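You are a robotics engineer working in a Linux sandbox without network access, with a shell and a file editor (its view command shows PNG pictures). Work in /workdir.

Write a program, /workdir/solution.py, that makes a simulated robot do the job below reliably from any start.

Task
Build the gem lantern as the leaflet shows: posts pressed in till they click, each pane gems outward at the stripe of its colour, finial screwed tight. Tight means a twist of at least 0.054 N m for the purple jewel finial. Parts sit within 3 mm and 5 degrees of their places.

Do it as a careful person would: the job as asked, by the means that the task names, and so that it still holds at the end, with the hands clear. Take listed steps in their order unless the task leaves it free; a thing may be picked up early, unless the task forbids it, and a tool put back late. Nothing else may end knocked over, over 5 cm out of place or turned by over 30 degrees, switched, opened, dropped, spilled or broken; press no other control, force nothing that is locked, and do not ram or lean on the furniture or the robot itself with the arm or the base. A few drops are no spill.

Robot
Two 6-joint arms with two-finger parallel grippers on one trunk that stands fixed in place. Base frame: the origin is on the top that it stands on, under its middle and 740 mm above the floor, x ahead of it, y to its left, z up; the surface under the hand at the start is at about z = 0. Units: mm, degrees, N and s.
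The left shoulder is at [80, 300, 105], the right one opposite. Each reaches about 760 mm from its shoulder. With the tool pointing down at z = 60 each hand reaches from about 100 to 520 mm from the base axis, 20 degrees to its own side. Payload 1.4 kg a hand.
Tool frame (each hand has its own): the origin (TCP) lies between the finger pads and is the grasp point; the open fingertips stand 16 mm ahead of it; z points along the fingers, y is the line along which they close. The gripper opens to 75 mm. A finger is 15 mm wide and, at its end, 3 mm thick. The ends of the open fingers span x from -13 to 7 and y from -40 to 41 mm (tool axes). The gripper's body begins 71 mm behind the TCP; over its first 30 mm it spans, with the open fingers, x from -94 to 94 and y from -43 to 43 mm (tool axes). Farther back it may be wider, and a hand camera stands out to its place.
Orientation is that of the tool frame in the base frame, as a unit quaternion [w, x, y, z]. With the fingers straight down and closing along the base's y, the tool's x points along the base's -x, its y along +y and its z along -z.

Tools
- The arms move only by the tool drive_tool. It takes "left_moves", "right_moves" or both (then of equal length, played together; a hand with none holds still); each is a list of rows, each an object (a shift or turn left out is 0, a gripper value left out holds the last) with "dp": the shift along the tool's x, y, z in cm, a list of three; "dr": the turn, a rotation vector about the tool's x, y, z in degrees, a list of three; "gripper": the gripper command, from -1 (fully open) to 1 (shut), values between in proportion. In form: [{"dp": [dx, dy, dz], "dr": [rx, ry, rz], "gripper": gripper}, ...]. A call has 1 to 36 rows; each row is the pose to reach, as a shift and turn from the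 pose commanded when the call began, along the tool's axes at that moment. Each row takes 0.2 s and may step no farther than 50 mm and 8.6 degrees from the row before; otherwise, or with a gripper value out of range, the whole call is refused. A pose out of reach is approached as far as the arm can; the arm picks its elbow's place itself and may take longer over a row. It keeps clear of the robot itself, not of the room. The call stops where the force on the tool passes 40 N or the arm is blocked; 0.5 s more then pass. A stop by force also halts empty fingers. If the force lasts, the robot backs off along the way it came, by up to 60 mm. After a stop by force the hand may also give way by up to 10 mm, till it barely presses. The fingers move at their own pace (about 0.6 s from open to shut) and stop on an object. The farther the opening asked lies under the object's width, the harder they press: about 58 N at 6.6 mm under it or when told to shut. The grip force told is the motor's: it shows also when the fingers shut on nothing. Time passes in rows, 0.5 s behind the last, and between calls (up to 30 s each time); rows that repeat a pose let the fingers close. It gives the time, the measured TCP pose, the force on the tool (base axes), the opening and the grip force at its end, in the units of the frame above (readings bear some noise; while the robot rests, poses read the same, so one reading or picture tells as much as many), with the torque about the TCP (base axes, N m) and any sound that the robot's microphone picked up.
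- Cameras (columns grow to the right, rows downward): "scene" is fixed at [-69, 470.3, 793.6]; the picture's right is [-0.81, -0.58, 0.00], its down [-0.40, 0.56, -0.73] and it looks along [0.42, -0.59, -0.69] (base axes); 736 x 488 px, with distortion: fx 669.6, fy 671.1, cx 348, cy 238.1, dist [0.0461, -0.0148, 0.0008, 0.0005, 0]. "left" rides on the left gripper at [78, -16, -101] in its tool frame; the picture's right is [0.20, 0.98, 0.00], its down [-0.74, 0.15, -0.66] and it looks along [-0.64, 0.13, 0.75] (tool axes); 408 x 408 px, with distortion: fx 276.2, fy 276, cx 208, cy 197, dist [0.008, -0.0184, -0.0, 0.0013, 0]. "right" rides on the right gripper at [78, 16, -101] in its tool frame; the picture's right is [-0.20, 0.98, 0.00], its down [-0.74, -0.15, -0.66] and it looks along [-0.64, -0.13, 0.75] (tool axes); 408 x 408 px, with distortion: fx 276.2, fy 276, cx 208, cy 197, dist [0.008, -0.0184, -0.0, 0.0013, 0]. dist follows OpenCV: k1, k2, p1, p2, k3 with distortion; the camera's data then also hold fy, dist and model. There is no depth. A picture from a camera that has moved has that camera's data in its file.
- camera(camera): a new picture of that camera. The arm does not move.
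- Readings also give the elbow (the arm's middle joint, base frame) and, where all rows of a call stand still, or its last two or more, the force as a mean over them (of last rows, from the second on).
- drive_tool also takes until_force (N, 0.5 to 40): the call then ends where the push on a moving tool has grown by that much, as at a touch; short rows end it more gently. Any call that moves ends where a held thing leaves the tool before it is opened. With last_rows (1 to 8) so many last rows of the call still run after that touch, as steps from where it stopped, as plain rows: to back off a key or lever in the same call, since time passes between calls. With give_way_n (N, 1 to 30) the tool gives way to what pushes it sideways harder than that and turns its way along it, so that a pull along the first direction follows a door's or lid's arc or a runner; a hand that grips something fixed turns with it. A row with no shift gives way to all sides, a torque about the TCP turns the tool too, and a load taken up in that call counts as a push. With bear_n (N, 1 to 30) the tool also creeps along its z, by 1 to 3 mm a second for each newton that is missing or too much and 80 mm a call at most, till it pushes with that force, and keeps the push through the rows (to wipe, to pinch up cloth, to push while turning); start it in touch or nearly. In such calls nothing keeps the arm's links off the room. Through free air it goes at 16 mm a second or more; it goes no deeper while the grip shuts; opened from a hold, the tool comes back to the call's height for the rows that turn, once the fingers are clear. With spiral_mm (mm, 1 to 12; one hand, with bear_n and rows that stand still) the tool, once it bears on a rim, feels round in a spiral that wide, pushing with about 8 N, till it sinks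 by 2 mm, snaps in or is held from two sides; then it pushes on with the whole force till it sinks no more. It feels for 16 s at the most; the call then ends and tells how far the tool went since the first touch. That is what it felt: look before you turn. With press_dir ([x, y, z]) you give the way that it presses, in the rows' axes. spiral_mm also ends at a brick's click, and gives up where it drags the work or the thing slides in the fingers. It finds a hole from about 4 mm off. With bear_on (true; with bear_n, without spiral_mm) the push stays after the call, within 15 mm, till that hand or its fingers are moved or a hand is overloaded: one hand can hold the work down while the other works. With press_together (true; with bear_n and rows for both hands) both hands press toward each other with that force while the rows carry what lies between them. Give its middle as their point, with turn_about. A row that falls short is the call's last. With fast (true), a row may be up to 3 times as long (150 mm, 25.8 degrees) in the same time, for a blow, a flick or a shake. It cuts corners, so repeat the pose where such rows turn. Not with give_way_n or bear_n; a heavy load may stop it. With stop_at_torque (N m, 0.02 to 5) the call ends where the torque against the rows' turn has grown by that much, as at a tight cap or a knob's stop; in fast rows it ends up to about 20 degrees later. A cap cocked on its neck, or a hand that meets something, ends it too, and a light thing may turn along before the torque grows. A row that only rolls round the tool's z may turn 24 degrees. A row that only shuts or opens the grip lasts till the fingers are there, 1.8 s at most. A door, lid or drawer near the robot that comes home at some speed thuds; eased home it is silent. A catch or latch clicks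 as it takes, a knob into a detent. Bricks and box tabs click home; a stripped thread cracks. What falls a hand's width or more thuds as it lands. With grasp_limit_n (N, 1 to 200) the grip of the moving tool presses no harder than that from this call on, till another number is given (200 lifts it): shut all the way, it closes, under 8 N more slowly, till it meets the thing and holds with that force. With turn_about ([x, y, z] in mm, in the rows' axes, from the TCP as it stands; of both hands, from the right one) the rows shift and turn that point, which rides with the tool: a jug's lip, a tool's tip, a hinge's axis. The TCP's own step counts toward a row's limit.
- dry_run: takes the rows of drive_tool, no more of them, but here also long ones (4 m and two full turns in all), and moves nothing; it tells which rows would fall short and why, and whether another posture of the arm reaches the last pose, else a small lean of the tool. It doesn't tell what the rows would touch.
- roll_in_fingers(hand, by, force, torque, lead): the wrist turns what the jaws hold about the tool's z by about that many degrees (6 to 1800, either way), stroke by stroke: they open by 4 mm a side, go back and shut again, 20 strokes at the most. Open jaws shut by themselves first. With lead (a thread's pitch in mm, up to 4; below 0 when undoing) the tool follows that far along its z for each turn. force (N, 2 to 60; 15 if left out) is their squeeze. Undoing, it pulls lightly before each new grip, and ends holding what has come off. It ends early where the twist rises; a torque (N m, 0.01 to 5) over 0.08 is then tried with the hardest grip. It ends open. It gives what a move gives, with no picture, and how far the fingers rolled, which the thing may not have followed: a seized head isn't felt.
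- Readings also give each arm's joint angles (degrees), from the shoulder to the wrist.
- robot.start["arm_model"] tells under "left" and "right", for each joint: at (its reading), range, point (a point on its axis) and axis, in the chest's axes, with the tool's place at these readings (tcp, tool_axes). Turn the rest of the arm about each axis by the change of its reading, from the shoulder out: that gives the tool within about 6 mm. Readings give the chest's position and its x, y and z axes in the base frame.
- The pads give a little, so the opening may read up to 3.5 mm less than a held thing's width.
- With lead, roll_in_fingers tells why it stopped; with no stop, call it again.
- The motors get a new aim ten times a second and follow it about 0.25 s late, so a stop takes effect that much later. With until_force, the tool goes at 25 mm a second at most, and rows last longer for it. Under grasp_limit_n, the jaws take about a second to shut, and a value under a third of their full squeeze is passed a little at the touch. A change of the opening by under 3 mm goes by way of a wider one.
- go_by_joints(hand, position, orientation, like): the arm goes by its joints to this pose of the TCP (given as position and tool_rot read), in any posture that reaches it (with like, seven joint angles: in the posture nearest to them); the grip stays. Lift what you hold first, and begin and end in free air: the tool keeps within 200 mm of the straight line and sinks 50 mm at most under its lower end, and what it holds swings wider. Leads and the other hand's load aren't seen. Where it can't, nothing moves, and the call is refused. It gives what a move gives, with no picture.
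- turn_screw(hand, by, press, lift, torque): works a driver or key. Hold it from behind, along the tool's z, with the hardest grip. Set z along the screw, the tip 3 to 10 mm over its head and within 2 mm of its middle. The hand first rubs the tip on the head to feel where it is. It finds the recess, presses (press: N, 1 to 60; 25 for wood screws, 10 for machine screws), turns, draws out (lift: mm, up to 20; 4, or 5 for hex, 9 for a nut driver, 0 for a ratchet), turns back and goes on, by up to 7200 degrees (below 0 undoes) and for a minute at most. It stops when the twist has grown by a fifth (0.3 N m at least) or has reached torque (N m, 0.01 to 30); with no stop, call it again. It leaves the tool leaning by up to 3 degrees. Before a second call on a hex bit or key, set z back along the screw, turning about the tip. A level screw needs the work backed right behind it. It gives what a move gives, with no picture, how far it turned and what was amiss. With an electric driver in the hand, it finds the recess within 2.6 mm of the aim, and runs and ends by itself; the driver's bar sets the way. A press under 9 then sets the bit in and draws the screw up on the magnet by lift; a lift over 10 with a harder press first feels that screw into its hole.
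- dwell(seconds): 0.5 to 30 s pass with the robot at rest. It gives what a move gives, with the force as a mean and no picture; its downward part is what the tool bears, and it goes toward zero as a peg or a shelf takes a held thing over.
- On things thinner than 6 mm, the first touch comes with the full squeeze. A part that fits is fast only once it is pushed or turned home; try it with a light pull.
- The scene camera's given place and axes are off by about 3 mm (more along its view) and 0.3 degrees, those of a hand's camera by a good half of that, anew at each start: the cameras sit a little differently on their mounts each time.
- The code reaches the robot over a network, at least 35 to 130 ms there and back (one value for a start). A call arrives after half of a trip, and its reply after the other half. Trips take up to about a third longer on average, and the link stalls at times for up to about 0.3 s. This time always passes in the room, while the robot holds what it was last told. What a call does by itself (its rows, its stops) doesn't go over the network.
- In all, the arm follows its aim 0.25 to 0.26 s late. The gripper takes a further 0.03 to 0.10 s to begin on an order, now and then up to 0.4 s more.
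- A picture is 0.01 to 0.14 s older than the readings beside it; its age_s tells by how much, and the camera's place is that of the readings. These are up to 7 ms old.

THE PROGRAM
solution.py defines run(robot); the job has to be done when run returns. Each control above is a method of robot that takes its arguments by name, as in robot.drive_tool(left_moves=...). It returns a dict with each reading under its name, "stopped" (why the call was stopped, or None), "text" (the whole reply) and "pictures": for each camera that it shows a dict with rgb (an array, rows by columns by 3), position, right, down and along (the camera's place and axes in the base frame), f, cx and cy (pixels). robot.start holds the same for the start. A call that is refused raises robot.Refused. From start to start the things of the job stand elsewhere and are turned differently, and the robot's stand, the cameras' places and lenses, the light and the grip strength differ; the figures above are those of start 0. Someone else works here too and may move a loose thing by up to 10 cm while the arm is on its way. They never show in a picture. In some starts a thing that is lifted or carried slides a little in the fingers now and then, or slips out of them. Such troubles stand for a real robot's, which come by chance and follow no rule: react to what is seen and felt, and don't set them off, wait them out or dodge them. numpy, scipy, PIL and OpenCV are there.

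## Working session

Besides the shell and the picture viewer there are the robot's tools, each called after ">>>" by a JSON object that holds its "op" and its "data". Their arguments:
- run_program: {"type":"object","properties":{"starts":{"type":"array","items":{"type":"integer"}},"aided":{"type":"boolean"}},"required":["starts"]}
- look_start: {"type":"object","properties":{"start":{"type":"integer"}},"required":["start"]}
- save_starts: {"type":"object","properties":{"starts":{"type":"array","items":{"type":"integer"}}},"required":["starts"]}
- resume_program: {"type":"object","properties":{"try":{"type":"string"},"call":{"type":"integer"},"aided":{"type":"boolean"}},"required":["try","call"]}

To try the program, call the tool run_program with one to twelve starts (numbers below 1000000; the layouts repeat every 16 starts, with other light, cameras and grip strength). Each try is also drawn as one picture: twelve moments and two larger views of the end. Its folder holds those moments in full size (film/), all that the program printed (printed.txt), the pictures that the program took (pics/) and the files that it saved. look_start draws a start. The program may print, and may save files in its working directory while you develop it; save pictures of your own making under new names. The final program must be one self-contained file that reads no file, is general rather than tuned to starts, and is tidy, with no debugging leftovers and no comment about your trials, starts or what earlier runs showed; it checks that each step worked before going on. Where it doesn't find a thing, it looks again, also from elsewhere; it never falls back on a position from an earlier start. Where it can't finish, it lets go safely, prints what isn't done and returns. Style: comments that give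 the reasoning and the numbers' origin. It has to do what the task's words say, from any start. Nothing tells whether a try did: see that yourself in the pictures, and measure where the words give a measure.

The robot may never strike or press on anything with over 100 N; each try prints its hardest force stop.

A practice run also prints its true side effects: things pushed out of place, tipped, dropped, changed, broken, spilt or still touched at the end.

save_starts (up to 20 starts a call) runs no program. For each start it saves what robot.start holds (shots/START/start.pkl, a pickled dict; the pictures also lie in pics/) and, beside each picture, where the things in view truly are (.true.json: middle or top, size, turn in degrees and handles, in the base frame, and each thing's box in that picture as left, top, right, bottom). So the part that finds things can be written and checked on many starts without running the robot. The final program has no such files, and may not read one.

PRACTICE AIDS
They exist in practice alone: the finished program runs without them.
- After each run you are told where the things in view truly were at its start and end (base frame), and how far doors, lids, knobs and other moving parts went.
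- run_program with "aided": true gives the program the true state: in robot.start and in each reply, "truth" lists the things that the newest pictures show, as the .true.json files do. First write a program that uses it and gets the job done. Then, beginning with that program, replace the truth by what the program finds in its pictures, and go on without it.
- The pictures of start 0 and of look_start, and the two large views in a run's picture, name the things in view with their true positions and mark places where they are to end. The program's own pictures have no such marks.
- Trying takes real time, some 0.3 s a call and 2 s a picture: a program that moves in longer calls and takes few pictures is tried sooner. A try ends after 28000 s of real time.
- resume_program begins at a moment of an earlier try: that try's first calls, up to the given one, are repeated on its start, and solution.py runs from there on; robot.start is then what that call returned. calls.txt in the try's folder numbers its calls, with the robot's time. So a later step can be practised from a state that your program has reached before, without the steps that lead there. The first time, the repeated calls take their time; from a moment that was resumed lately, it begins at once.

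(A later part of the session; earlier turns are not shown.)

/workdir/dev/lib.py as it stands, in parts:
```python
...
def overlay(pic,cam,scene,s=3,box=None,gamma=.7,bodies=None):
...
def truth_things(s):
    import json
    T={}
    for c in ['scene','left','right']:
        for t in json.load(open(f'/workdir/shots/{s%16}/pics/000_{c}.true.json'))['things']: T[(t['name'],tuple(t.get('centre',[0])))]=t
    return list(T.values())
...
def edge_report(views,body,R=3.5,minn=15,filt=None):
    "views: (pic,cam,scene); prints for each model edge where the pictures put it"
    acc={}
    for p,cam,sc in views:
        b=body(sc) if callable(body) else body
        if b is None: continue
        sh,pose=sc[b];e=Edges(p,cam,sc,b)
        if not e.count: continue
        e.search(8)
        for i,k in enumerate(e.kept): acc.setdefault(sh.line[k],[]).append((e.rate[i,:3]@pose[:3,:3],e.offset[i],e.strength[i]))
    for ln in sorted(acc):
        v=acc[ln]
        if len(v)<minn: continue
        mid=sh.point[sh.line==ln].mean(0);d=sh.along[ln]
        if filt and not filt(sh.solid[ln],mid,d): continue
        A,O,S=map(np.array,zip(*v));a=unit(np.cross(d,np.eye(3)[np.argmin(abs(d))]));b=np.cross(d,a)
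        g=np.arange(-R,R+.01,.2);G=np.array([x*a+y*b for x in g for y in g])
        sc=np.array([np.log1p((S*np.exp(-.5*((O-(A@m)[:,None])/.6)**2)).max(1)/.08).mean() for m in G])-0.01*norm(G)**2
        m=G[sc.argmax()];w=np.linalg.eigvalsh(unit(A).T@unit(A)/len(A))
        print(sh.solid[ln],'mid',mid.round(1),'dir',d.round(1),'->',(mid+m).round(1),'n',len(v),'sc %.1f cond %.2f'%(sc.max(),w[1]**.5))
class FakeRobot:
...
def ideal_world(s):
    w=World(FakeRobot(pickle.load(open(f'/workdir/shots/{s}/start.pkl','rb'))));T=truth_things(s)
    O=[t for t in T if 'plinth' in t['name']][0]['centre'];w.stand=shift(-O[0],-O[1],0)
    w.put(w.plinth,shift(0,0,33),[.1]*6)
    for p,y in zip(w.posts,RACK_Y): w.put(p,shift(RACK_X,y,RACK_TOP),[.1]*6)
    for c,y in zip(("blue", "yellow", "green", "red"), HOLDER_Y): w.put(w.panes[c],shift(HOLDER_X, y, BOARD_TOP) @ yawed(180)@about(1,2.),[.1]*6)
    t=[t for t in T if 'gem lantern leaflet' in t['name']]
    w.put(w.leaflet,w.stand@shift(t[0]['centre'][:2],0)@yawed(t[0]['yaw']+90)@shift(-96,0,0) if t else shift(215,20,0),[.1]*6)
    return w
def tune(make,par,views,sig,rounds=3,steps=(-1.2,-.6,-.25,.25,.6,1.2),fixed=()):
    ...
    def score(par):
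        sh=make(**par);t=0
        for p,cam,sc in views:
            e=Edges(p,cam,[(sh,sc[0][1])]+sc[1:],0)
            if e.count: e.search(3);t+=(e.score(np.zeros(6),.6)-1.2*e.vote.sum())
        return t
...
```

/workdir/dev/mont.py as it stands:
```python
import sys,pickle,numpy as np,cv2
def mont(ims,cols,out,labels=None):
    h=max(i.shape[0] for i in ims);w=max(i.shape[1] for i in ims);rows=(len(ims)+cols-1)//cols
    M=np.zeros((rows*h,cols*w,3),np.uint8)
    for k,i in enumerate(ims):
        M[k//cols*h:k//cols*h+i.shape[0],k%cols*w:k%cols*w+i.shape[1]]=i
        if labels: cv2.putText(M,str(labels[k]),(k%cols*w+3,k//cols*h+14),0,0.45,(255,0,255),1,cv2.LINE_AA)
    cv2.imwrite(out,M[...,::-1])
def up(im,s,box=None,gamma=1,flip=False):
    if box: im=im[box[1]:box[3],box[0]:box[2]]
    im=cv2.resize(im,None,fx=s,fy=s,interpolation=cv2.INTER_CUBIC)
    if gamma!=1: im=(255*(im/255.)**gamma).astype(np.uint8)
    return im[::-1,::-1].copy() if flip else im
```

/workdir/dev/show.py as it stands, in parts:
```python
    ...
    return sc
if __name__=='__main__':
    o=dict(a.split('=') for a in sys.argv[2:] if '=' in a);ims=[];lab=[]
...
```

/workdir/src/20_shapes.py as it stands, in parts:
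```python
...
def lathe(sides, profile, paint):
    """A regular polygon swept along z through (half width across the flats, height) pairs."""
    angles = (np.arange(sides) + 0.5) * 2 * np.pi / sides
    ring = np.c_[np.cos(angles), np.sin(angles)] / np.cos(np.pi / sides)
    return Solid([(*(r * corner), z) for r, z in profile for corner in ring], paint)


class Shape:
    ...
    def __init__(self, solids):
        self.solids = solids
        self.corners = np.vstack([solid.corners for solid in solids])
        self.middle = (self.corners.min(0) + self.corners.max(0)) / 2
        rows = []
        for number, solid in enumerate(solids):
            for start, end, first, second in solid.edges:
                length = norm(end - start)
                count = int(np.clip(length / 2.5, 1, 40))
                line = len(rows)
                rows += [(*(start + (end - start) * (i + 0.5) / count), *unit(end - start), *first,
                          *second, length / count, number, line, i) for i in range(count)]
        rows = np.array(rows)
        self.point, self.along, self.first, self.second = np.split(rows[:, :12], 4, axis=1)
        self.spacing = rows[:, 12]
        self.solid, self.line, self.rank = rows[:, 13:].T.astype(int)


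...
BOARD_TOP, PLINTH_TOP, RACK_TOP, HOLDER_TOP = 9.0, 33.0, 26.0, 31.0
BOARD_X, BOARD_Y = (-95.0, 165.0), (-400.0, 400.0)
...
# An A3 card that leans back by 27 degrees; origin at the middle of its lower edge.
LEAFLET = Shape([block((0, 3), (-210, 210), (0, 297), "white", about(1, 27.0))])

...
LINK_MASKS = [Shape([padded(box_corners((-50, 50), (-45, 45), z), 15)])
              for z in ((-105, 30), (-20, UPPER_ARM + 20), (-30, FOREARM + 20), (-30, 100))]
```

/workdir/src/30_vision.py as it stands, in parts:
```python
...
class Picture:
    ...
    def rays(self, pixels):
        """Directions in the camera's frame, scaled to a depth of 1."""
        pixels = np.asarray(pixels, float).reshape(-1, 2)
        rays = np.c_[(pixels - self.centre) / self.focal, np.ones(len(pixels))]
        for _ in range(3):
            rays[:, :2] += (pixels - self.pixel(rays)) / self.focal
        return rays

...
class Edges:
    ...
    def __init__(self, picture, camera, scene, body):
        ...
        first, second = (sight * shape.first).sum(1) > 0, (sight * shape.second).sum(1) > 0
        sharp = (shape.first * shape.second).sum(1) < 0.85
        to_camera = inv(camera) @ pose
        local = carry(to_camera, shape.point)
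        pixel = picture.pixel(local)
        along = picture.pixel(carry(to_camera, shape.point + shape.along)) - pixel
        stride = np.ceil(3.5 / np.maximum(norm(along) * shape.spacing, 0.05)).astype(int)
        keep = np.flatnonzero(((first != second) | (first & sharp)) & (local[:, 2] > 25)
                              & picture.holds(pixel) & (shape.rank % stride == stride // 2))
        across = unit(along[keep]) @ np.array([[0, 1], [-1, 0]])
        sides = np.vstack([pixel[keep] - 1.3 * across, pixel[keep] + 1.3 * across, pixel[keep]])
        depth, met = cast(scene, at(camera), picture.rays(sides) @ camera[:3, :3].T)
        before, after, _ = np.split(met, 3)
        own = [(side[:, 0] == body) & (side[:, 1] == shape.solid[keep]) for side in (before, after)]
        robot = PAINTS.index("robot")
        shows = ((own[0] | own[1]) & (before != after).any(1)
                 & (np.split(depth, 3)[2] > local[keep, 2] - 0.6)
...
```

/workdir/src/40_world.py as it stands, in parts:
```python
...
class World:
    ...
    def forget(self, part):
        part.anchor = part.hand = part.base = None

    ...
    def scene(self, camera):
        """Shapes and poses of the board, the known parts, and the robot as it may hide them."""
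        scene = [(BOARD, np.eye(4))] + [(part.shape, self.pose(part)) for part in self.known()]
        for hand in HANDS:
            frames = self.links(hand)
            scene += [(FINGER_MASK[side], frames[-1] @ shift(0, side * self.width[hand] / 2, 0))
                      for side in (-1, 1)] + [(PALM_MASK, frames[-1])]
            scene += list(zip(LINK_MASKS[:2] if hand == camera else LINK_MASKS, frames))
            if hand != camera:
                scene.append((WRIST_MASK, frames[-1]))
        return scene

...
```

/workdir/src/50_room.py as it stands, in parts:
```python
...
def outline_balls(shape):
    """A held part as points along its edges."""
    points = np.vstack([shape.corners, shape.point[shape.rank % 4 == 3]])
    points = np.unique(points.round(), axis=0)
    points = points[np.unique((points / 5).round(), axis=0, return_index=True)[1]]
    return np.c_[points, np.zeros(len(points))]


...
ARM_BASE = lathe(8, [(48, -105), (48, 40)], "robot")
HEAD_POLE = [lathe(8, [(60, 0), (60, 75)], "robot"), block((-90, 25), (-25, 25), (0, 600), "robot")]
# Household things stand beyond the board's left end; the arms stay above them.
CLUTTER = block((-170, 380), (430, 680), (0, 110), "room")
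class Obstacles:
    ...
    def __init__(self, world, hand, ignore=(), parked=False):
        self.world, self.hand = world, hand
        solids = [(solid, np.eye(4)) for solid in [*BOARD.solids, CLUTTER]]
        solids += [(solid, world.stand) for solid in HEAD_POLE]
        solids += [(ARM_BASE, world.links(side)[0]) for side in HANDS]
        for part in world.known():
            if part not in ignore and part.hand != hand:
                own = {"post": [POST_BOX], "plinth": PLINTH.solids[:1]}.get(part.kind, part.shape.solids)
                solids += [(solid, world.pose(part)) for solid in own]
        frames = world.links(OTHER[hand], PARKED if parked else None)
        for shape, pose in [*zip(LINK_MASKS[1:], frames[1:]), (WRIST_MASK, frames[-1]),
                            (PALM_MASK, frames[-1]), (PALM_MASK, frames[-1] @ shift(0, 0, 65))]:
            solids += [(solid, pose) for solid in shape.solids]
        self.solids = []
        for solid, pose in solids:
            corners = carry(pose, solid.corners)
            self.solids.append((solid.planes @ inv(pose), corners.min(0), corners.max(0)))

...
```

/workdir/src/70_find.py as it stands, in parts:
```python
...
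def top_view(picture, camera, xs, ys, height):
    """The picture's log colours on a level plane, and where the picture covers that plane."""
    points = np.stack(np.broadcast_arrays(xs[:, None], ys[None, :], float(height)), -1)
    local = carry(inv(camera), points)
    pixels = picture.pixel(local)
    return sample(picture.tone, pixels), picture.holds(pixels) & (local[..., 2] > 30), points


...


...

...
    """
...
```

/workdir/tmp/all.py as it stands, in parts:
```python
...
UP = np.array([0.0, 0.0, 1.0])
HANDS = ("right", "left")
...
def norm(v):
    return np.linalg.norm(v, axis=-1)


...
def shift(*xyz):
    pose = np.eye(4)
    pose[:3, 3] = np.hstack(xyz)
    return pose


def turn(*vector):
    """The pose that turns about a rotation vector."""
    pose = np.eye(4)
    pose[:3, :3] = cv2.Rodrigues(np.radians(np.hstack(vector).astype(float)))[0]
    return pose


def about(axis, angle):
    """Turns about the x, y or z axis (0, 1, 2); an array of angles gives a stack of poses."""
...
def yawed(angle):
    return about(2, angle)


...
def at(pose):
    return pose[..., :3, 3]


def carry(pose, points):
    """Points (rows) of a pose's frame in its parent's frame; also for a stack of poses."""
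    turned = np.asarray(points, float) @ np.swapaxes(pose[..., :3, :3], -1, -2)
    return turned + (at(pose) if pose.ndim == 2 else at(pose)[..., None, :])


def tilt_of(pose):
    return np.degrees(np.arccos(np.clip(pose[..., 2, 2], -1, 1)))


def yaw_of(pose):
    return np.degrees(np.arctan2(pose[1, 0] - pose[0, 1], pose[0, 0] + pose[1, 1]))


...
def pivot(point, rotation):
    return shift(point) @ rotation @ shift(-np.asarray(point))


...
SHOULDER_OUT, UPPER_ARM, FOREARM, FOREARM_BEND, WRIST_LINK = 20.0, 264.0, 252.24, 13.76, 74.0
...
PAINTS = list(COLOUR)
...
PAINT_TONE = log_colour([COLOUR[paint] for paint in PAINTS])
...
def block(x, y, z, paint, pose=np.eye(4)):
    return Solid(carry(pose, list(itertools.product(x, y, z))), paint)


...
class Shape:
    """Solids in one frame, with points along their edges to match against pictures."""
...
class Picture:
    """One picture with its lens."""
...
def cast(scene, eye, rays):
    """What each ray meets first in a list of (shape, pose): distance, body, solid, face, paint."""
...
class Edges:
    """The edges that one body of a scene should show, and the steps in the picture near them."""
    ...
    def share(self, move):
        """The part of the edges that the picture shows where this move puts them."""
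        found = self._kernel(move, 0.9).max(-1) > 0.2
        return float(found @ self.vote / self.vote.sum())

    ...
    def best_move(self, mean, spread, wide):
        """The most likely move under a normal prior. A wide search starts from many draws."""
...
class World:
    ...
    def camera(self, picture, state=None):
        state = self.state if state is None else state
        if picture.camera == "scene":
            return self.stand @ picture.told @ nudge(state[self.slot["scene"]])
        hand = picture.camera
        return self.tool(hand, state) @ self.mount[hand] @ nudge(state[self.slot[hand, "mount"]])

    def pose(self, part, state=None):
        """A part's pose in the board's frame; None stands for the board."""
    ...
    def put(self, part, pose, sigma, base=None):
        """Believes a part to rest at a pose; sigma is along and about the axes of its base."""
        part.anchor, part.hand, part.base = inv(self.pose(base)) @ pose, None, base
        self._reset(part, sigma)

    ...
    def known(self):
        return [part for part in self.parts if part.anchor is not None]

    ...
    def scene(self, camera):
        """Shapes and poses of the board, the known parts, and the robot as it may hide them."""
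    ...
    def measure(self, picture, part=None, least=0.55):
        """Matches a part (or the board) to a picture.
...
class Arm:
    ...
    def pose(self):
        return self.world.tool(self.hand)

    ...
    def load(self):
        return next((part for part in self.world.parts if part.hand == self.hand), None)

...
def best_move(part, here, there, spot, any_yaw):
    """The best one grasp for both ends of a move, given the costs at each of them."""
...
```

View /workdir/tmp/a.png

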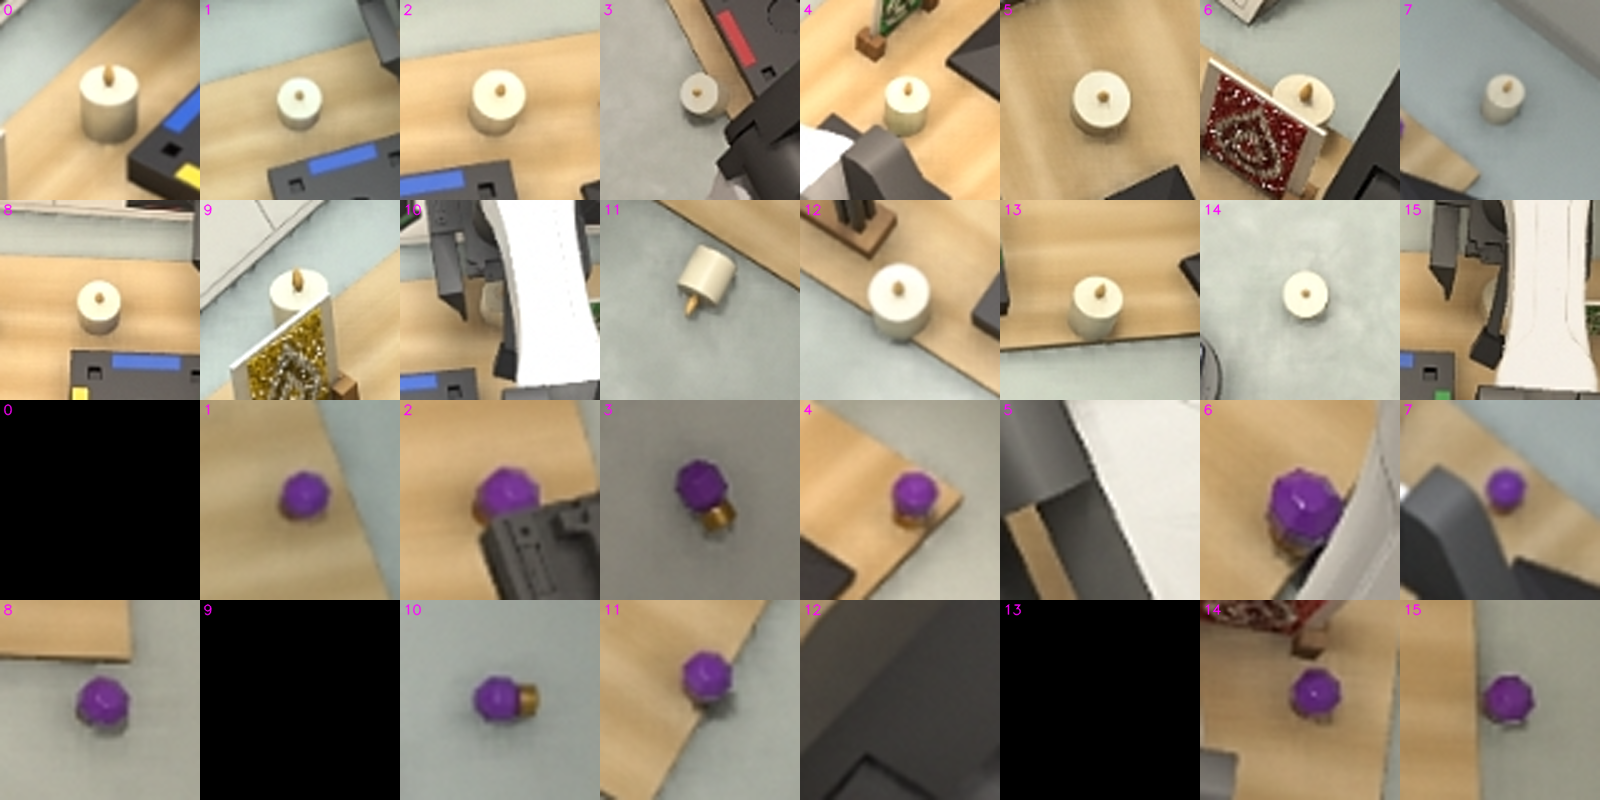

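```bash
cd /workdir; cat >> src/70_find.py <<'E'
# For each kind of part: the radius of the patch that it makes from above, and its attitudes at rest
# as (tilt, the yaws to try). A lying finial rests on its girdle, or on girdle and collar.
LOOKS = {"candle": (17, [(0, [0]), (90, range(0, 360, 24))]),
         "post": (14, [(0, range(0, 90, 30)), (90, range(0, 360, 15))]),
         "pane": (32, [(90, range(0, 180, 15)), (-90, range(0, 180, 15))]),
         "roof": (58, [(0, range(0, 90, 15))]),
         "finial": (10, [(0, [0, 22]), (72, range(0, 360, 30)), (90, range(0, 360, 30))])}


def disc_mean(values, weights, radius):
    """The weighted mean within a radius round each cell, and the mean weight there."""
    span = np.arange(-int(radius), int(radius) + 1)
    disc = (np.hypot(*np.meshgrid(span, span)) <= radius).astype(np.float32)
    total, weight = (cv2.filter2D(image.astype(np.float32), -1, disc / disc.sum(),
                                  borderType=cv2.BORDER_CONSTANT) for image in (values * weights, weights))
    return total / np.maximum(weight, 0.01), weight


def patches_in(picture, camera, scene, part):
    """Where bare table or board should be, but something of a part's colours and size is.

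    Returns (strength, point) pairs, the strongest first.
    """
    cell, radius = 3.0, LOOKS[part.kind][0]
    tone, covered, points = top_view(picture, camera, np.arange(-350, 350, cell),
                                     np.arange(-660, 560, cell), 25)
    expected = np.full(covered.shape, -1)
    expected[covered] = cast(scene, at(camera), points[covered] - at(camera))[1][:, 3]
    bare, odd, tint = np.zeros(covered.shape, bool), np.zeros_like(tone), np.zeros(3)
    for paint in map(PAINTS.index, ("room", "wood")):
        area = ndimage.binary_erosion(expected == paint)
        if area.sum() > 500:
            usual = np.median(tone[area], 0)
            odd[area], tint = tone[area] - usual, usual - PAINT_TONE[paint]
            bare |= area
    # Shadows and grain are wider than the part, so a wide median takes them out.
    coarse = cv2.medianBlur(np.clip(odd * 100 + 128, 0, 255).astype(np.uint8), 2 * int(3.5 * radius / cell) + 1)
    unusual = np.clip(norm((odd - (coarse - 128.0) / 100) / [0.09, 0.04, 0.045]) - 1, 0, 1)
    alike = 0
    for paint in {solid.paint for solid in part.shape.solids if solid.radius > 14}:
        leeway = 0.07 + 0.3 * norm(PAINT_TONE[paint, 1:])
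        distance = norm((tone - tint - PAINT_TONE[paint]) / [0.45, leeway, leeway])
        alike = np.maximum(alike, np.clip(2.3 - distance, 0, 1))
    inner, seen = disc_mean(unusual * alike, bare, radius / cell)
    outer = disc_mean(unusual * alike, bare, 3 * radius / cell)[0]
    strength = (inner - outer) * np.minimum(2 * seen, 1)
    peaks = (strength == ndimage.maximum_filter(strength, int((2 * radius + 50) / cell))) & (strength > 0.25)
    return sorted(zip(strength[peaks], points[peaks]), key=lambda patch: -patch[0])


def resting(shape, pose, ground):
    """The pose, raised or lowered until the shape touches the table or the scene's ground."""
    points = carry(pose, shape.point)
    drops = [min(cast(ground, np.r_[x, y, 500], -UP[None])[0][0], 500) - 500 + z for x, y, z in points]
    return shift(0, 0, -min(drops)) @ pose


E
cd dev; cat > t15.py <<'E'
from lib import *
import time
def bearings(s):
    st=pickle.load(open(f'/workdir/shots/{s}/start.pkl','rb'));w=ideal_world(s);p=Picture('scene',st['pictures']['scene'])
    w.measure(p,w.plinth);w.measure(p);return w,p
if __name__=='__main__':
  for s in range(16):
    w,p=bearings(s);true=w.pose(w.leaflet)
    w.put(w.leaflet, shift(215, 20, 0), [20, 50, 0, 0, 0, 5]);sh=w.measure(p,w.leaflet,.4)
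    print(s,'leaflet %.2f'%sh,at(w.pose(w.leaflet)).round(),round(yaw_of(w.pose(w.leaflet))),at(true).round(),round(yaw_of(true)))
    for part in (w.candle,w.roof,w.finial):
        t=[t for t in truth_things(s) if part.name in t['name']];t0=time.time()
        P=patches_in(p,w.camera(p),w.scene('scene'),part)
        c=carry(w.stand,t[0]['centre']) if t else np.full(3,1e4)
        print('   ',part.name,t and (t[0]['tilt'],c.round()),' '.join(('*%.2f(%d)'%(a,norm((q-c)[:2])) if norm((q-c)[:2])<45 else '%.2f[%d,%d]'%(a,*q[:2])) for a,q in P[:7]),len(P),'%.1fs'%(time.time()-t0))
E
python t15.py
```

```text
0 leaflet 0.84 [247.  91.   0.] 1 [230.  93.   0.] 1
    candle (0, array([105.,  31.,  38.])) 0.66[-146,-546] 0.64[-335,-546] 0.64[-320,-657] 0.63[-260,288] 0.62[-155,348] *0.59(14) 0.59[-350,132] 22 0.1s
    roof (0, array([ -91., -243.,   40.])) 0.60[-329,204] *0.45(31) 0.34[-254,-27] 3 0.1s
    finial []  0 0.1s
1 leaflet 0.52 [168. -35.   0.] 0 [215.  20.   0.] 0
    candle (0, array([116.,  22.,  38.])) *0.74(2) 0.74[172,183] 0.70[-347,129] 0.68[-347,285] 0.62[-338,-573] 0.62[-191,447] 0.61[334,-573] 28 0.1s
    roof (4, array([-146., -282.,   37.])) *0.81(0) 0.58[-347,204] 2 0.1s
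    finial (0, array([  -3., -367.,   25.])) *0.84(2) 1 0.1s
2 leaflet 1.00 [226.  39.   0.] 6 [215.  20.   0.] 0
    candle (0, array([111., -65.,  38.])) *0.76(9) 0.70[-233,-9] 0.68[106,501] 0.64[127,-642] 0.63[337,-570] 0.63[-260,-381] 0.62[112,-573] 24 0.1s
    roof (0, array([  -8., -185.,   40.])) *0.79(3) 0.65[-347,207] 0.25[-251,453] 3 0.1s
    finial (0, array([  -9., -347.,   25.])) *0.86(1) 0.26[73,537] 2 0.1s
3 leaflet 0.82 [225.  79.   0.] 4 [215.  20.   0.] 0
    candle (21, array([-112.,  -36.,   33.])) 0.73[-347,9] *0.72(3) 0.59[-266,-279] 0.57[205,-264] 0.57[-269,306] 0.55[322,-657] 0.52[343,-594] 34 0.1s
    roof (6, array([-116., -212.,   38.])) 0.78[-344,114] *0.66(43) 0.53[172,435] 0.29[-248,345] 0.25[184,-252] 5 0.1s
    finial (90, array([ -51., -477.,   13.])) *0.85(6) 1 0.1s
4 leaflet 0.76 [234. 115.   0.] -7 [228. 117.   0.] -7
    candle (0, array([  24., -115.,   38.])) 0.70[-203,492] *0.66(22) 0.63[-86,384] 0.60[-332,-648] 0.59[325,312] 0.58[-236,294] 0.57[25,384] 38 0.1s
    roof (0, array([ -25., -245.,   40.])) *0.82(6) 0.65[-329,-96] 0.58[148,-450] 0.35[-254,-330] 0.30[-254,258] 5 0.1s
    finial (0, array([ -80., -364.,   25.])) *0.78(5) 1 0.1s
5 leaflet 0.75 [225.  -5.   0.] 4 [208.  -7.   0.] 4
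    candle (0, array([ -10., -154.,   38.])) *0.79(2) 0.72[-110,288] 0.66[223,-201] 0.61[-266,162] 0.60[-26,-273] 0.59[-230,-261] 0.59[-179,222] 14 0.1s
    roof (0, array([ -33., -272.,   40.])) *0.81(8) 0.74[-347,-48] 0.34[169,258] 0.33[-248,198] 4 0.1s
    finial (0, array([   4., -383.,   25.]))  0 0.1s
6 leaflet 0.59 [216. -44.   0.] -9 [215.  20.   0.] 0
    candle (0, array([ 146., -317.,   38.])) *0.64(17) 0.63[346,492] 0.63[76,-603] 0.61[118,-657] 0.51[-188,57] 0.49[328,420] 0.48[172,417] 21 0.1s
    roof (0, array([ -17., -196.,   40.])) *0.80(6) 0.60[-197,537] 0.59[-263,-150] 0.43[-350,123] 4 0.1s
    finial (0, array([ -17., -392.,   25.]))  0 0.1s
7 leaflet 0.76 [263.  59.   0.] 2 [215.  20.   0.] 0
    candle (0, array([ -58., -472.,   29.])) 0.70[-347,288] *0.69(16) *0.69(12) *0.69(14) *0.69(17) *0.69(10) *0.69(13) 39 0.1s
    roof (5, array([-114., -304.,   38.])) *0.78(11) 0.63[-347,204] 0.30[-251,-45] 3 0.1s
    finial (0, array([   1., -364.,   25.])) *0.80(2) 1 0.1s
8 leaflet 0.82 [226.  89.   0.] -2 [215.  20.   0.] 0
    candle (0, array([107.,  43.,  38.])) *0.72(8) 0.67[106,501] 0.62[-272,-177] 0.62[-131,-36] 0.61[-347,120] 0.61[-338,-579] 0.58[334,-576] 35 0.1s
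    roof (6, array([-121., -172.,   38.])) 0.63[-347,204] *0.47(26) 2 0.1s
    finial (0, array([-121., -379.,   16.])) *0.82(1) 1 0.1s
9 leaflet 0.85 [256.  61.   0.] 6 [239.  64.   0.] 6
    candle (0, array([158., 119.,  38.])) 0.68[-341,132] 0.65[163,-63] 0.64[-338,-549] 0.64[244,-108] 0.63[-89,-540] 0.63[-263,267] 0.61[-119,-114] 23 0.1s
    roof (0, array([ -77., -222.,   40.])) 0.60[-326,207] *0.48(33) 0.41[-296,-24] 3 0.1s
    finial []  0 0.1s
10 leaflet 0.47 [202.  24.   0.] 4 [215.  20.   0.] 0
    candle (0, array([128., -98.,  38.])) 0.69[-344,279] 0.65[-347,123] 0.64[-269,-177] 0.62[172,222] 0.62[-131,-39] 0.61[-335,-576] 0.60[196,-291] 38 0.1s
    roof (6, array([-112., -174.,   38.])) 0.63[-347,207] *0.37(27) 2 0.1s
    finial (90, array([ -18., -478.,   13.])) *0.83(7) 1 0.1s
11 leaflet 0.83 [258.  30.   0.] 3 [215.  20.   0.] 0
    candle (90, array([-141., -323.,   19.])) *0.68(10) 0.67[-347,114] 0.67[106,504] 0.67[-170,-153] 0.67[-119,30] 0.61[-239,-657] 0.59[196,66] 39 0.1s
    roof (5, array([ 189., -299.,   38.])) *0.81(8) 0.73[-338,219] 0.32[-254,447] 0.27[-254,-144] 4 0.1s
    finial (0, array([ -17., -390.,   25.])) *0.86(3) 1 0.1s
12 leaflet 0.67 [234. -68.   0.] 5 [224. -62.   0.] 2
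    candle (0, array([-83., 108.,  38.])) *0.73(12) 0.61[-269,165] 0.58[-308,-96] 0.56[220,-102] 0.54[229,-255] 0.51[-38,-222] 0.46[-113,279] 10 0.1s
    roof (0, array([ -50., -222.,   40.])) *0.80(6) 0.67[-335,-51] 0.31[-251,201] 3 0.1s
    finial (0, array([   0., -411.,   16.]))  0 0.1s
13 leaflet 0.95 [198.  63.   0.] 0 [192.  65.   0.] -1
    candle (0, array([ -76., -132.,   38.])) *0.71(5) 0.63[175,339] 0.61[-350,141] 0.58[184,-237] 0.57[328,-177] 0.56[169,-111] 0.55[-239,264] 23 0.1s
    roof (0, array([ -71., -291.,   40.])) 0.54[193,-315] 0.53[-335,54] *0.37(30) 0.37[196,411] 0.37[-257,-189] 0.31[-257,300] 6 0.1s
    finial []  0 0.1s
14 leaflet 0.98 [226.   5.   0.] 9 [215.  20.   0.] 0
    candle (0, array([-221.,   -3.,   29.])) *0.79(0) 0.68[-344,174] 0.68[-347,21] 0.68[-122,-132] 0.66[172,384] 0.64[-269,-276] 0.63[313,435] 31 0.1s
    roof (7, array([-114., -273.,   38.])) 0.65[-347,102] *0.46(42) 0.30[346,-549] 3 0.1s
    finial (0, array([  59., -353.,   25.])) *0.80(2) 1 0.1s
15 leaflet 0.62 [250. -65.   0.] -3 [215.  20.   0.] 0
    candle (0, array([ 114., -107.,   38.])) 0.70[-269,-174] 0.69[106,501] 0.69[-347,282] 0.65[-347,120] 0.64[-128,-36] 0.63[331,-300] 0.62[-335,-576] 30 0.1s
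    roof (5, array([-123., -278.,   38.])) *0.79(2) 0.66[-347,204] 2 0.1s
    finial (0, array([ -26., -413.,   16.])) *0.81(2) 1 0.1s
```

```bash
cd /workdir/dev; cat > t16.py <<'E'
from t15 import *
views=[]
for s in (0,2,3,4,5,7,8,9,11,13,14):
    w,p=bearings(s);w.put(w.leaflet, shift(215, 20, 0), [20, 50, 0, 0, 0, 5]);sh=w.measure(p,w.leaflet,.4)
    sc=w.scene('scene');k=1+w.known().index(w.leaflet);views.append((p,w.camera(p),[sc[k]]+sc[:k]+sc[k+1:]))
def make(wd,h,lean,z0): return Shape([block((0, 3), (-wd, wd), (z0, h), "white", about(1, lean))])
tune(make,dict(wd=210,h=297,lean=27.,z0=0),views,[3,3,.01,.01,.01,.5],rounds=3,steps=(-3,-1.5,-.6,.6,1.5,3))
ims=[]
for s in (1,6,10,15,12,0):
    w,p=bearings(s);w.put(w.leaflet, shift(230, 20, 0), [20, 50, 0, 0, 0, 5]);sh=w.measure(p,w.leaflet,.4);print(s,sh,at(w.pose(w.leaflet)))
    ims.append(overlay(p,w.camera(p),w.scene('scene'),.85,None,1,bodies=[1+w.known().index(w.leaflet)]))
mont(ims,3,'/workdir/tmp/a.png',['']*6)
E
python t16.py
```

```text
[0.84, 1.0, 0.83, 0.93, 0.75, 0.85, 0.82, 0.84, 0.91, 0.95, 0.98] 213
{'wd': 210, 'h': 297, 'lean': 27.0, 'z0': -0.6}
[0.86, 1.0, 0.87, 0.95, 0.75, 0.85, 0.83, 0.84, 0.92, 0.95, 0.98] 220
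{'wd': 210.6, 'h': 297, 'lean': 27.0, 'z0': -1.2}
[0.88, 1.0, 0.92, 0.97, 0.77, 0.85, 0.84, 0.86, 0.94, 0.93, 0.98] 234
{'wd': 210.6, 'h': 297, 'lean': 27.0, 'z0': -1.8}
1 0.8960368100259472 [247.01 -55.23   0.  ]
6 0.8673645633193839 [244.32 -39.99   0.  ]
10 0.47808636593252923 [201.64  23.59   0.  ]
15 0.7451346934032546 [258.04 -69.94   0.  ]
12 0.6761901972204085 [234.48 -68.23   0.  ]
0 0.8480416760988023 [247.42  90.54   0.  ]
```

View /workdir/tmp/a.png

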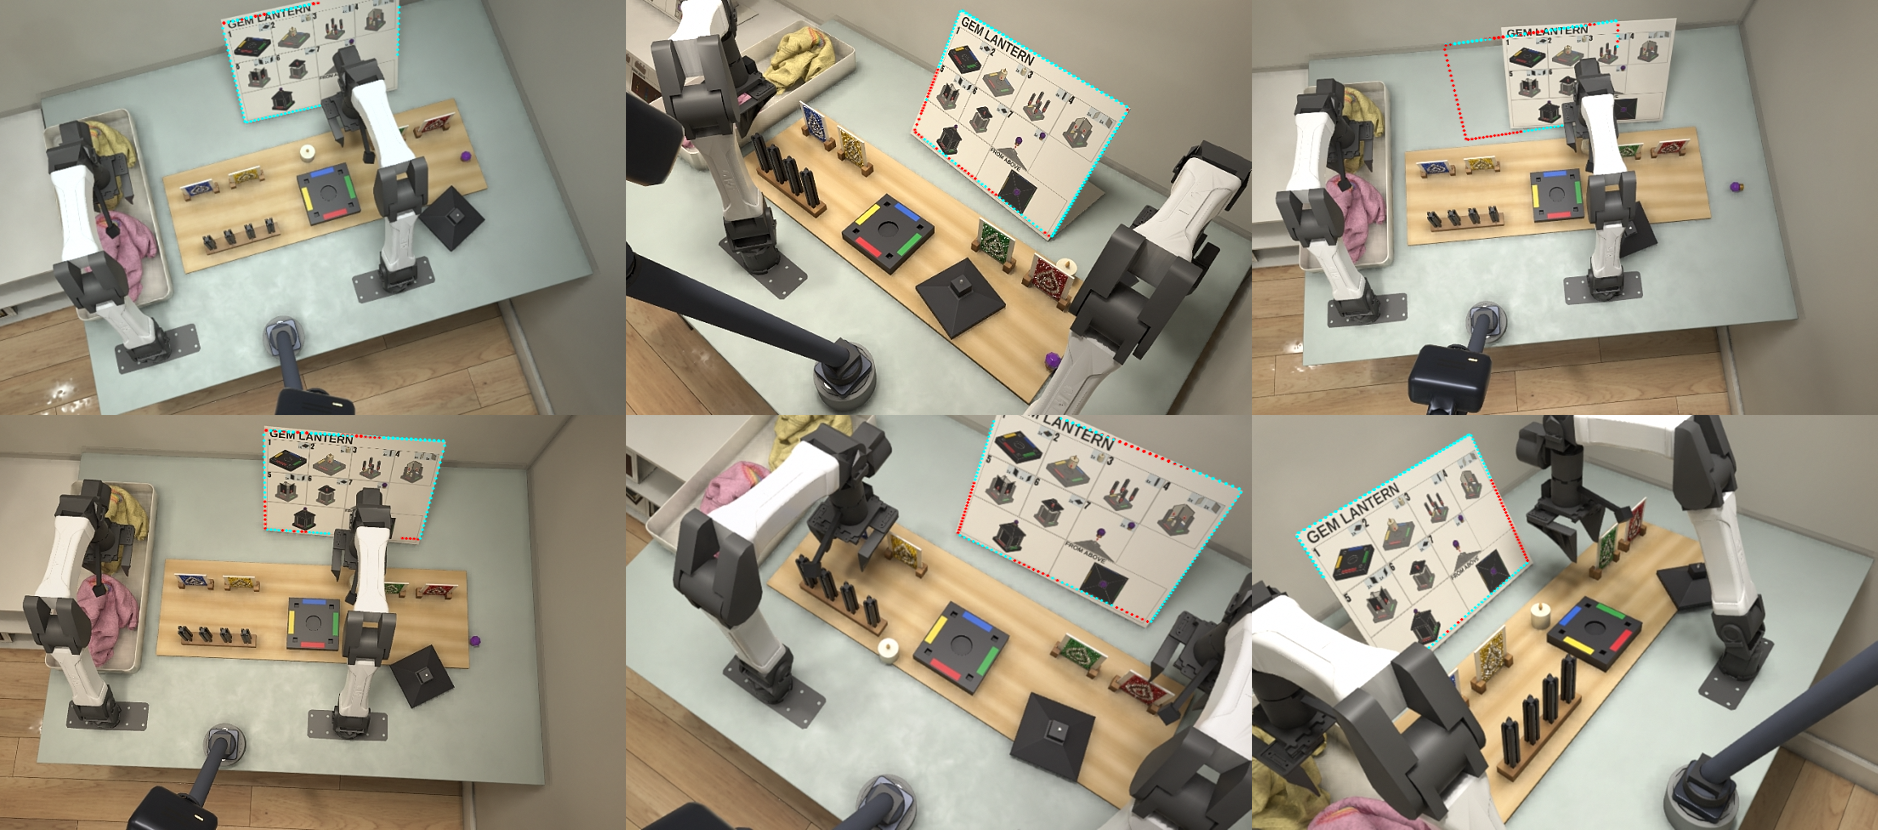

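```bash
cd /workdir; python - <<'E'
def sub(p,a,b,cnt=1):
    s=open(p).read();assert a in s,(p,a);open(p,'w').write(s.replace(a,b,cnt))
sub('src/50_room.py','''HEAD_POLE = [lathe(8, [(60, 0), (60, 75)], "robot"), block((-90, 25), (-25, 25), (0, 600), "robot")]
''','')
sub('src/50_room.py','for solid in HEAD_POLE]','for solid in STAND.solids]')
sub('src/20_shapes.py','''(-30, FOREARM + 20), (-30, 100))]
''','''(-30, FOREARM + 20), (-30, 100))]
# In the base frame: the pole between the arms with its foot, and the plates under the arms.
STAND = Shape([lathe(8, [(60, 0), (60, 75)], "robot"), block((-90, 25), (-25, 25), (0, 600), "robot"),
               *(block((15, 105), (190 * side, 410 * side), (0, 8), "robot") for side in (-1, 1))])
''')
sub('src/20_shapes.py','(-210, 210), (0, 297)','(-211, 211), (-2, 297)')
sub('src/40_world.py','''for part in self.known()]
        for hand in HANDS:''','''for part in self.known()]
        scene.append((STAND, self.stand))
        for hand in HANDS:''')
p='src/70_find.py';s=open(p).read();s=s[:s.index('# For each kind of part')]
s+='''# For each kind of part: the radius of the patch that it makes from above, and its attitudes at rest.
# A lying finial rests on its girdle, or on girdle and collar.
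PATCH = {"candle": 19, "post": 16, "pane": 38, "roof": 58, "finial": 11}
ATTITUDES = {"candle": [(0, [0]), (90, range(0, 360, 24))],
             "post": [(0, range(0, 90, 30)), (90, range(0, 360, 15))],
             "pane": [(90, range(0, 180, 15)), (-90, range(0, 180, 15))],
             "roof": [(0, range(0, 90, 15))],
             "finial": [(0, [0, 22]), (72, range(0, 360, 30)), (90, range(0, 360, 30))]}


def ring_mean(values, weights, inner, outer):
    """The weighted mean between two radii round each cell, and the mean weight there."""
    span = np.arange(-int(outer), int(outer) + 1)
    radius = np.hypot(*np.meshgrid(span, span))
    ring = ((radius >= inner) & (radius <= outer)).astype(np.float32)
    total, weight = (cv2.filter2D(image.astype(np.float32), -1, ring / ring.sum(),
                                  borderType=cv2.BORDER_CONSTANT) for image in (values * weights, weights))
    return total / np.maximum(weight, 0.01), weight


def patches_in(picture, camera, scene, part, nearest):
    """Places where bare table or board should be, but something of a part's colour and size is.

    The search begins at x = nearest. The clearest patches come first.
    """
    cell = 3.0
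    radius = PATCH[part.kind] / cell
    tone, covered, points = top_view(picture, camera, np.arange(nearest, 330, cell),
                                     np.arange(-640, 480, cell), 25)
    expected = np.full(covered.shape, -1)
    expected[covered] = cast(scene, at(camera), points[covered] - at(camera))[1][:, 3]
    bare, odd, tint = np.zeros(covered.shape, bool), np.zeros_like(tone), np.zeros(3)
    for paint in map(PAINTS.index, ("room", "wood")):
        area = ndimage.binary_erosion(expected == paint)
        if area.sum() > 4 * np.pi * radius**2 + 500:
            usual = np.median(tone[area], 0)
            odd[area], tint = tone[area] - usual, usual - PAINT_TONE[paint]
        else:
            odd[area] = tone[area] - tint - PAINT_TONE[paint]
        bare |= area
    # Shadows and grain are wider than the part, so a wide median takes them out.
    coarse = cv2.medianBlur(np.clip(odd * 100 + 128, 0, 255).astype(np.uint8), 2 * int(3 * radius) + 1)
    unusual = np.clip(norm((odd - (coarse - 128.0) / 100) / [0.09, 0.04, 0.045]) - 1, 0, 1)
    alike = 0
    for paint in {solid.paint for solid in part.shape.solids if solid.radius > 14}:
        leeway = 0.07 + 0.3 * norm(PAINT_TONE[paint, 1:])
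        distance = norm((tone - tint - PAINT_TONE[paint]) / [0.45, leeway, leeway])
        alike = np.maximum(alike, np.clip(2.3 - distance, 0, 1))
    inside, seen = ring_mean(unusual * alike, bare, 0, radius)
    around, free = ring_mean(unusual * alike, bare, 1.6 * radius, 2.8 * radius)
    strength = (inside - 1.5 * around) * np.sqrt(np.maximum(seen, 0)) * (0.7 + 0.3 * free)
    patches = []
    while strength.max() > 0.22 and len(patches) < 6:
        patches.append(points[np.unravel_index(strength.argmax(), strength.shape)])
        strength[norm(points - patches[-1]) < 40 + PATCH[part.kind]] = 0
    return patches


def over_board(points):
    """How far points lie inside the board's outline; negative outside."""
    x, y = points[..., 0], points[..., 1]
    return np.min([x - BOARD_X[0], BOARD_X[1] - x, y - BOARD_Y[0], BOARD_Y[1] - y], 0)


def resting(shape, pose):
    """The pose, raised or lowered until the shape touches the table or the board."""
    points = carry(pose, np.vstack([shape.point, shape.corners]))
    return shift(0, 0, (BOARD_TOP * (over_board(points) > 0) - points[:, 2]).max()) @ pose


def guesses_at(part, eye, patch):
    """Poses in which a part may rest so that its middle is seen in line with a patch."""
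    shape, guesses = part.shape, []
    inward = [over_board(patch + step) - over_board(patch) for step in np.eye(3)]
    on_edge = abs(over_board(patch)) < PATCH[part.kind] + 15
    floors = (0, BOARD_TOP) if on_edge else (BOARD_TOP * (over_board(patch) > 0),)
    for tilt, yaws in ATTITUDES[part.kind]:
        stances = [(np.eye(4), floor) for floor in floors]
        if on_edge and tilt == 0:
            # Half on the board and half on the table, it leans away from the board.
            lean = np.degrees(BOARD_TOP / (1.4 * PATCH[part.kind]))
            stances.append((turn(np.cross(inward, UP) * lean), 0))
        for (lean, floor), yaw in itertools.product(stances, yaws):
            pose = lean @ yawed(yaw) @ about(1, tilt) @ shift(-shape.bulk)
            height = floor - carry(pose, shape.corners)[:, 2].min()
            guesses.append(shift(eye + (patch - eye) * (eye[2] - height) / (eye - patch)[2]) @ pose)
    return guesses


Fit = collections.namedtuple("Fit", "merit share pose")


def best_fit(picture, camera, scene, shape, guesses, sigma):
    """Fits a shape to a picture from each of some guesses, and returns the best fit."""
    spread = np.diag(np.square(sigma)).astype(float)
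    best = Fit(0, 0, None)
    for pose in guesses:
        total = np.zeros(6)
        for step in range(3):
            edges = Edges(picture, camera, [(shape, pose), *scene], 0)
            if edges.count < 8:
                break
            move = edges.best_move(-total, spread, wide=step == 0)
            total += move
            pose = shift(move[:3]) @ pivot(edges.centre, turn(move[3:])) @ pose
        else:
            # An edge that is found scores up to 2.6; about 1 comes about by chance.
            merit = (edges.score(move, 0.9) - edges.vote.sum()
                     - 0.5 * np.sum((total / np.maximum(sigma, 1e-3))**2))
            if merit > best.merit:
                best = Fit(merit, edges.share(move), pose)
    return best


'''
open(p,'w').write(s)
sub('src/20_shapes.py','''        rows = []
        for number, solid''','''        self.bulk = solids[0].middle * UP  # the middle of the main piece, for shapes round z
        rows = []
        for number, solid''')
E
cd dev; cat > t15.py <<'E'
from lib import *
import time
def bearings(s):
    st=pickle.load(open(f'/workdir/shots/{s}/start.pkl','rb'));w=ideal_world(s);p=Picture('scene',st['pictures']['scene'])
    w.measure(p,w.plinth);w.measure(p);return w,p
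if __name__=='__main__':
  for s in range(16):
    w,p=bearings(s);w.forget(w.leaflet)
    f=best_fit(p,w.camera(p),w.scene('scene'),LEAFLET,[shift(x,y,0) for x in (200,250) for y in range(-150,151,50)],[15,20,0,0,0,5]);w.put(w.leaflet,f.pose,[1]*6)
    print(s,'leaflet %.2f'%f.share,at(f.pose).round(),round(yaw_of(f.pose)))
    for part in (w.candle,w.roof,w.finial):
        t=[t for t in truth_things(s) if part.name in t['name']];t0=time.time();cam=w.camera(p);sc=w.scene('scene')
        P=patches_in(p,cam,sc,part,w.stand[0,3])
        F=[best_fit(p,cam,sc,part.shape,guesses_at(part,at(cam),q),[3+PATCH[part.kind]/4]*2+[1,2,2,8]) for q in P]
        c=carry(w.stand,t[0]['centre']) if t else np.full(3,1e4);o=[]
        for q,f in zip(P,F):
            d=norm(carry(f.pose,part.shape.middle)-c) if f.merit else -1
            o.append(('*%.0f/%.2f(d%d t%d)'%(f.merit,f.share,d,tilt_of(f.pose) if f.merit else -1) if norm((q-c)[:2])<45 else '%.0f/%.2f'%(f.merit,f.share)))
        print('   ',part.name,t and t[0]['tilt'],' '.join(o),'%.1fs'%(time.time()-t0))
E
python t15.py
```

```text
0 leaflet 0.88 [249.  89.   0.] 1
    candle 0 *21/1.00(d1 t0) 0/0.00 1/0.46 3/0.49 0/0.00 0/0.00 1.8s
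    roof 0 *26/0.92(d1 t0) 0.4s
    finial []  0.1s
1 leaflet 0.91 [249. -56.   0.] -2
    candle 0 *2/0.60(d14 t89) 0/0.00 0/0.00 1/0.50 0/0.00 0/0.00 1.2s
    roof 4 *53/0.90(d3 t4) 0.5s
    finial 0 *18/0.86(d0 t1) 0.4s
2 leaflet 1.00 [228.  38.   0.] 6
    candle 0 *24/0.97(d0 t0) 0/0.00 4/0.57 0/0.00 0/0.00 6/0.60 1.2s
    roof 0 *77/0.94(d0 t0) 0.3s
    finial 0 *11/0.75(d4 t88) 0.4s
3 leaflet 0.93 [225.  79.   0.] 4
    candle 21 0/0.00 0/0.00 0/0.00 *0/0.00(d-1 t-1) 0/0.00 0/0.00 0.8s
    roof 6 22/0.98 2/0.44 0.8s
    finial 90 *20/0.84(d1 t73) 0.4s
4 leaflet 0.95 [244. 112.   0.] -7
    candle 0 *2/0.61(d16 t89) 3/0.48 0/0.00 3/0.55 1/0.56 0/0.00 1.3s
    roof 0 *65/0.93(d0 t0) 0/0.00 0.9s
    finial 0 *27/0.89(d1 t0) 0.7s
5 leaflet 0.79 [224.  -4.   0.] 4
    candle 0 *25/0.97(d0 t0) 11/0.81 2/0.60 0/0.00 0/0.00 4/0.55 1.6s
    roof 0 *49/0.91(d1 t1) 0/0.00 0.8s
    finial 0  0.1s
6 leaflet 0.92 [245. -39.   0.] -7
    candle 0 0/0.00 0/0.00 *11/1.00(d0 t1) 0/0.00 0/0.00 0/0.00 1.5s
    roof 0 *75/0.98(d0 t0) 0.6s
    finial 0  0.1s
7 leaflet 0.91 [269.  62.   0.] 1
    candle 0 *2/0.50(d15 t89) 0/0.00 2/0.69 0/0.00 0/0.00 0/0.00 1.0s
    roof 5 *26/0.94(d2 t5) 0.4s
    finial 0 *20/0.84(d1 t1) 0.4s
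8 leaflet 0.85 [227.  89.   0.] -2
    candle 0 *3/0.50(d13 t89) 0/0.00 1/0.90 0/0.00 0/0.00 0/0.00 1.0s
    roof 6 *18/0.90(d7 t1) 0.4s
    finial 0 *19/0.87(d5 t72) 0.3s
9 leaflet 0.86 [257.  59.   0.] 6
    candle 0 0/0.00 0/0.39 0/0.00 *12/0.95(d15 t0) 0/0.00 0/0.00 2.1s
    roof 0 *25/0.90(d0 t1) 0.4s
    finial []  0.1s
10 leaflet 0.88 [ 215. -103.    0.] -2
    candle 0 0/0.00 1/0.70 0/0.00 0/0.00 0/0.00 0/0.00 1.0s
    roof 6 *16/0.85(d1 t6) 0.4s
    finial 90 *21/0.87(d0 t72) 0.3s
11 leaflet 0.95 [262.  34.   0.] 1
    candle 90 *16/0.86(d13 t1) 0/0.00 0/0.00 0/0.00 0/0.00 0/0.00 1.0s
    roof 5 *62/0.92(d0 t5) 0.5s
    finial 0 *19/0.83(d6 t72) 0.6s
12 leaflet 0.85 [240. -64.   0.] 3
    candle 0 *23/0.95(d1 t3) 11/0.65 0/0.00 4/0.66 0/0.00 0/0.00 1.5s
    roof 0 *70/0.75(d0 t0) 0.8s
    finial 0  0.1sTraceback (most recent call last):
  File "/workdir/dev/t15.py", line 9, in <module>
    f=best_fit(p,w.camera(p),w.scene('scene'),LEAFLET,[shift(x,y,0) for x in (200,250) for y in range(-150,151,50)],[15,20,0,0,0,5]);w.put(w.leaflet,f.pose,[1]*6)
                                                                                                                                     ~~~~~^^^^^^^^^^^^^^^^^^^^^^^^
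  File "/workdir/tmp/all.py", line 636, in put
    part.anchor, part.hand, part.base = inv(self.pose(base)) @ pose, None, base
                                        ~~~~~~~~~~~~~~~~~~~~~^~~~~~
ValueError: matmul: Input operand 1 does not have enough dimensions (has 0, gufunc core with signature (n?,k),(k,m?)->(n?,m?) requires 1)
```

```bash
cd /workdir; python - <<'E'
def sub(p,a,b,cnt=1):
    s=open(p).read();assert a in s,(p,a);open(p,'w').write(s.replace(a,b,cnt))
sub('src/20_shapes.py','number, line, i) for i','number, line) for i')
sub('src/20_shapes.py','self.solid, self.line, self.rank = rows','self.solid, self.line = rows')
sub('src/30_vision.py','(shape.rank % stride == stride // 2))','(np.arange(len(local)) % stride == 0))')
sub('src/50_room.py','shape.point[shape.rank % 4 == 3]','shape.point[::4]')
E
cd dev; python - <<'E'
from t15 import *
ims=[]
for s in (13,3,14,5,9,4):
    w,p=bearings(s);cam=w.camera(p);px=np.stack(np.meshgrid(np.arange(0,736,2),np.arange(0,488,2)),-1)
    d,m=cast(w.scene('scene'),at(cam),p.rays(px)@cam[:3,:3].T);mask=cv2.resize((m[:,3]==PAINTS.index('robot')).reshape(px.shape[:2]).astype(np.uint8),(736,488))
    im=p.rgb.copy();im[mask>0,0]=200;ims.append(cv2.resize(im,None,fx=.7,fy=.7));print(s,at(p.told))
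mont(ims,3,'/workdir/tmp/a.png',['']*6)
E
```

```text
13 [-94.   -5.6 628.1]
3 [  52.8 -418.8 1060.2]
14 [ -41.5 -152.3 1432. ]
5 [ 119.7 -238.5 1022.8]
9 [-149.1  419.4  796.8]
4 [-155.1  694.3 1215. ]
```

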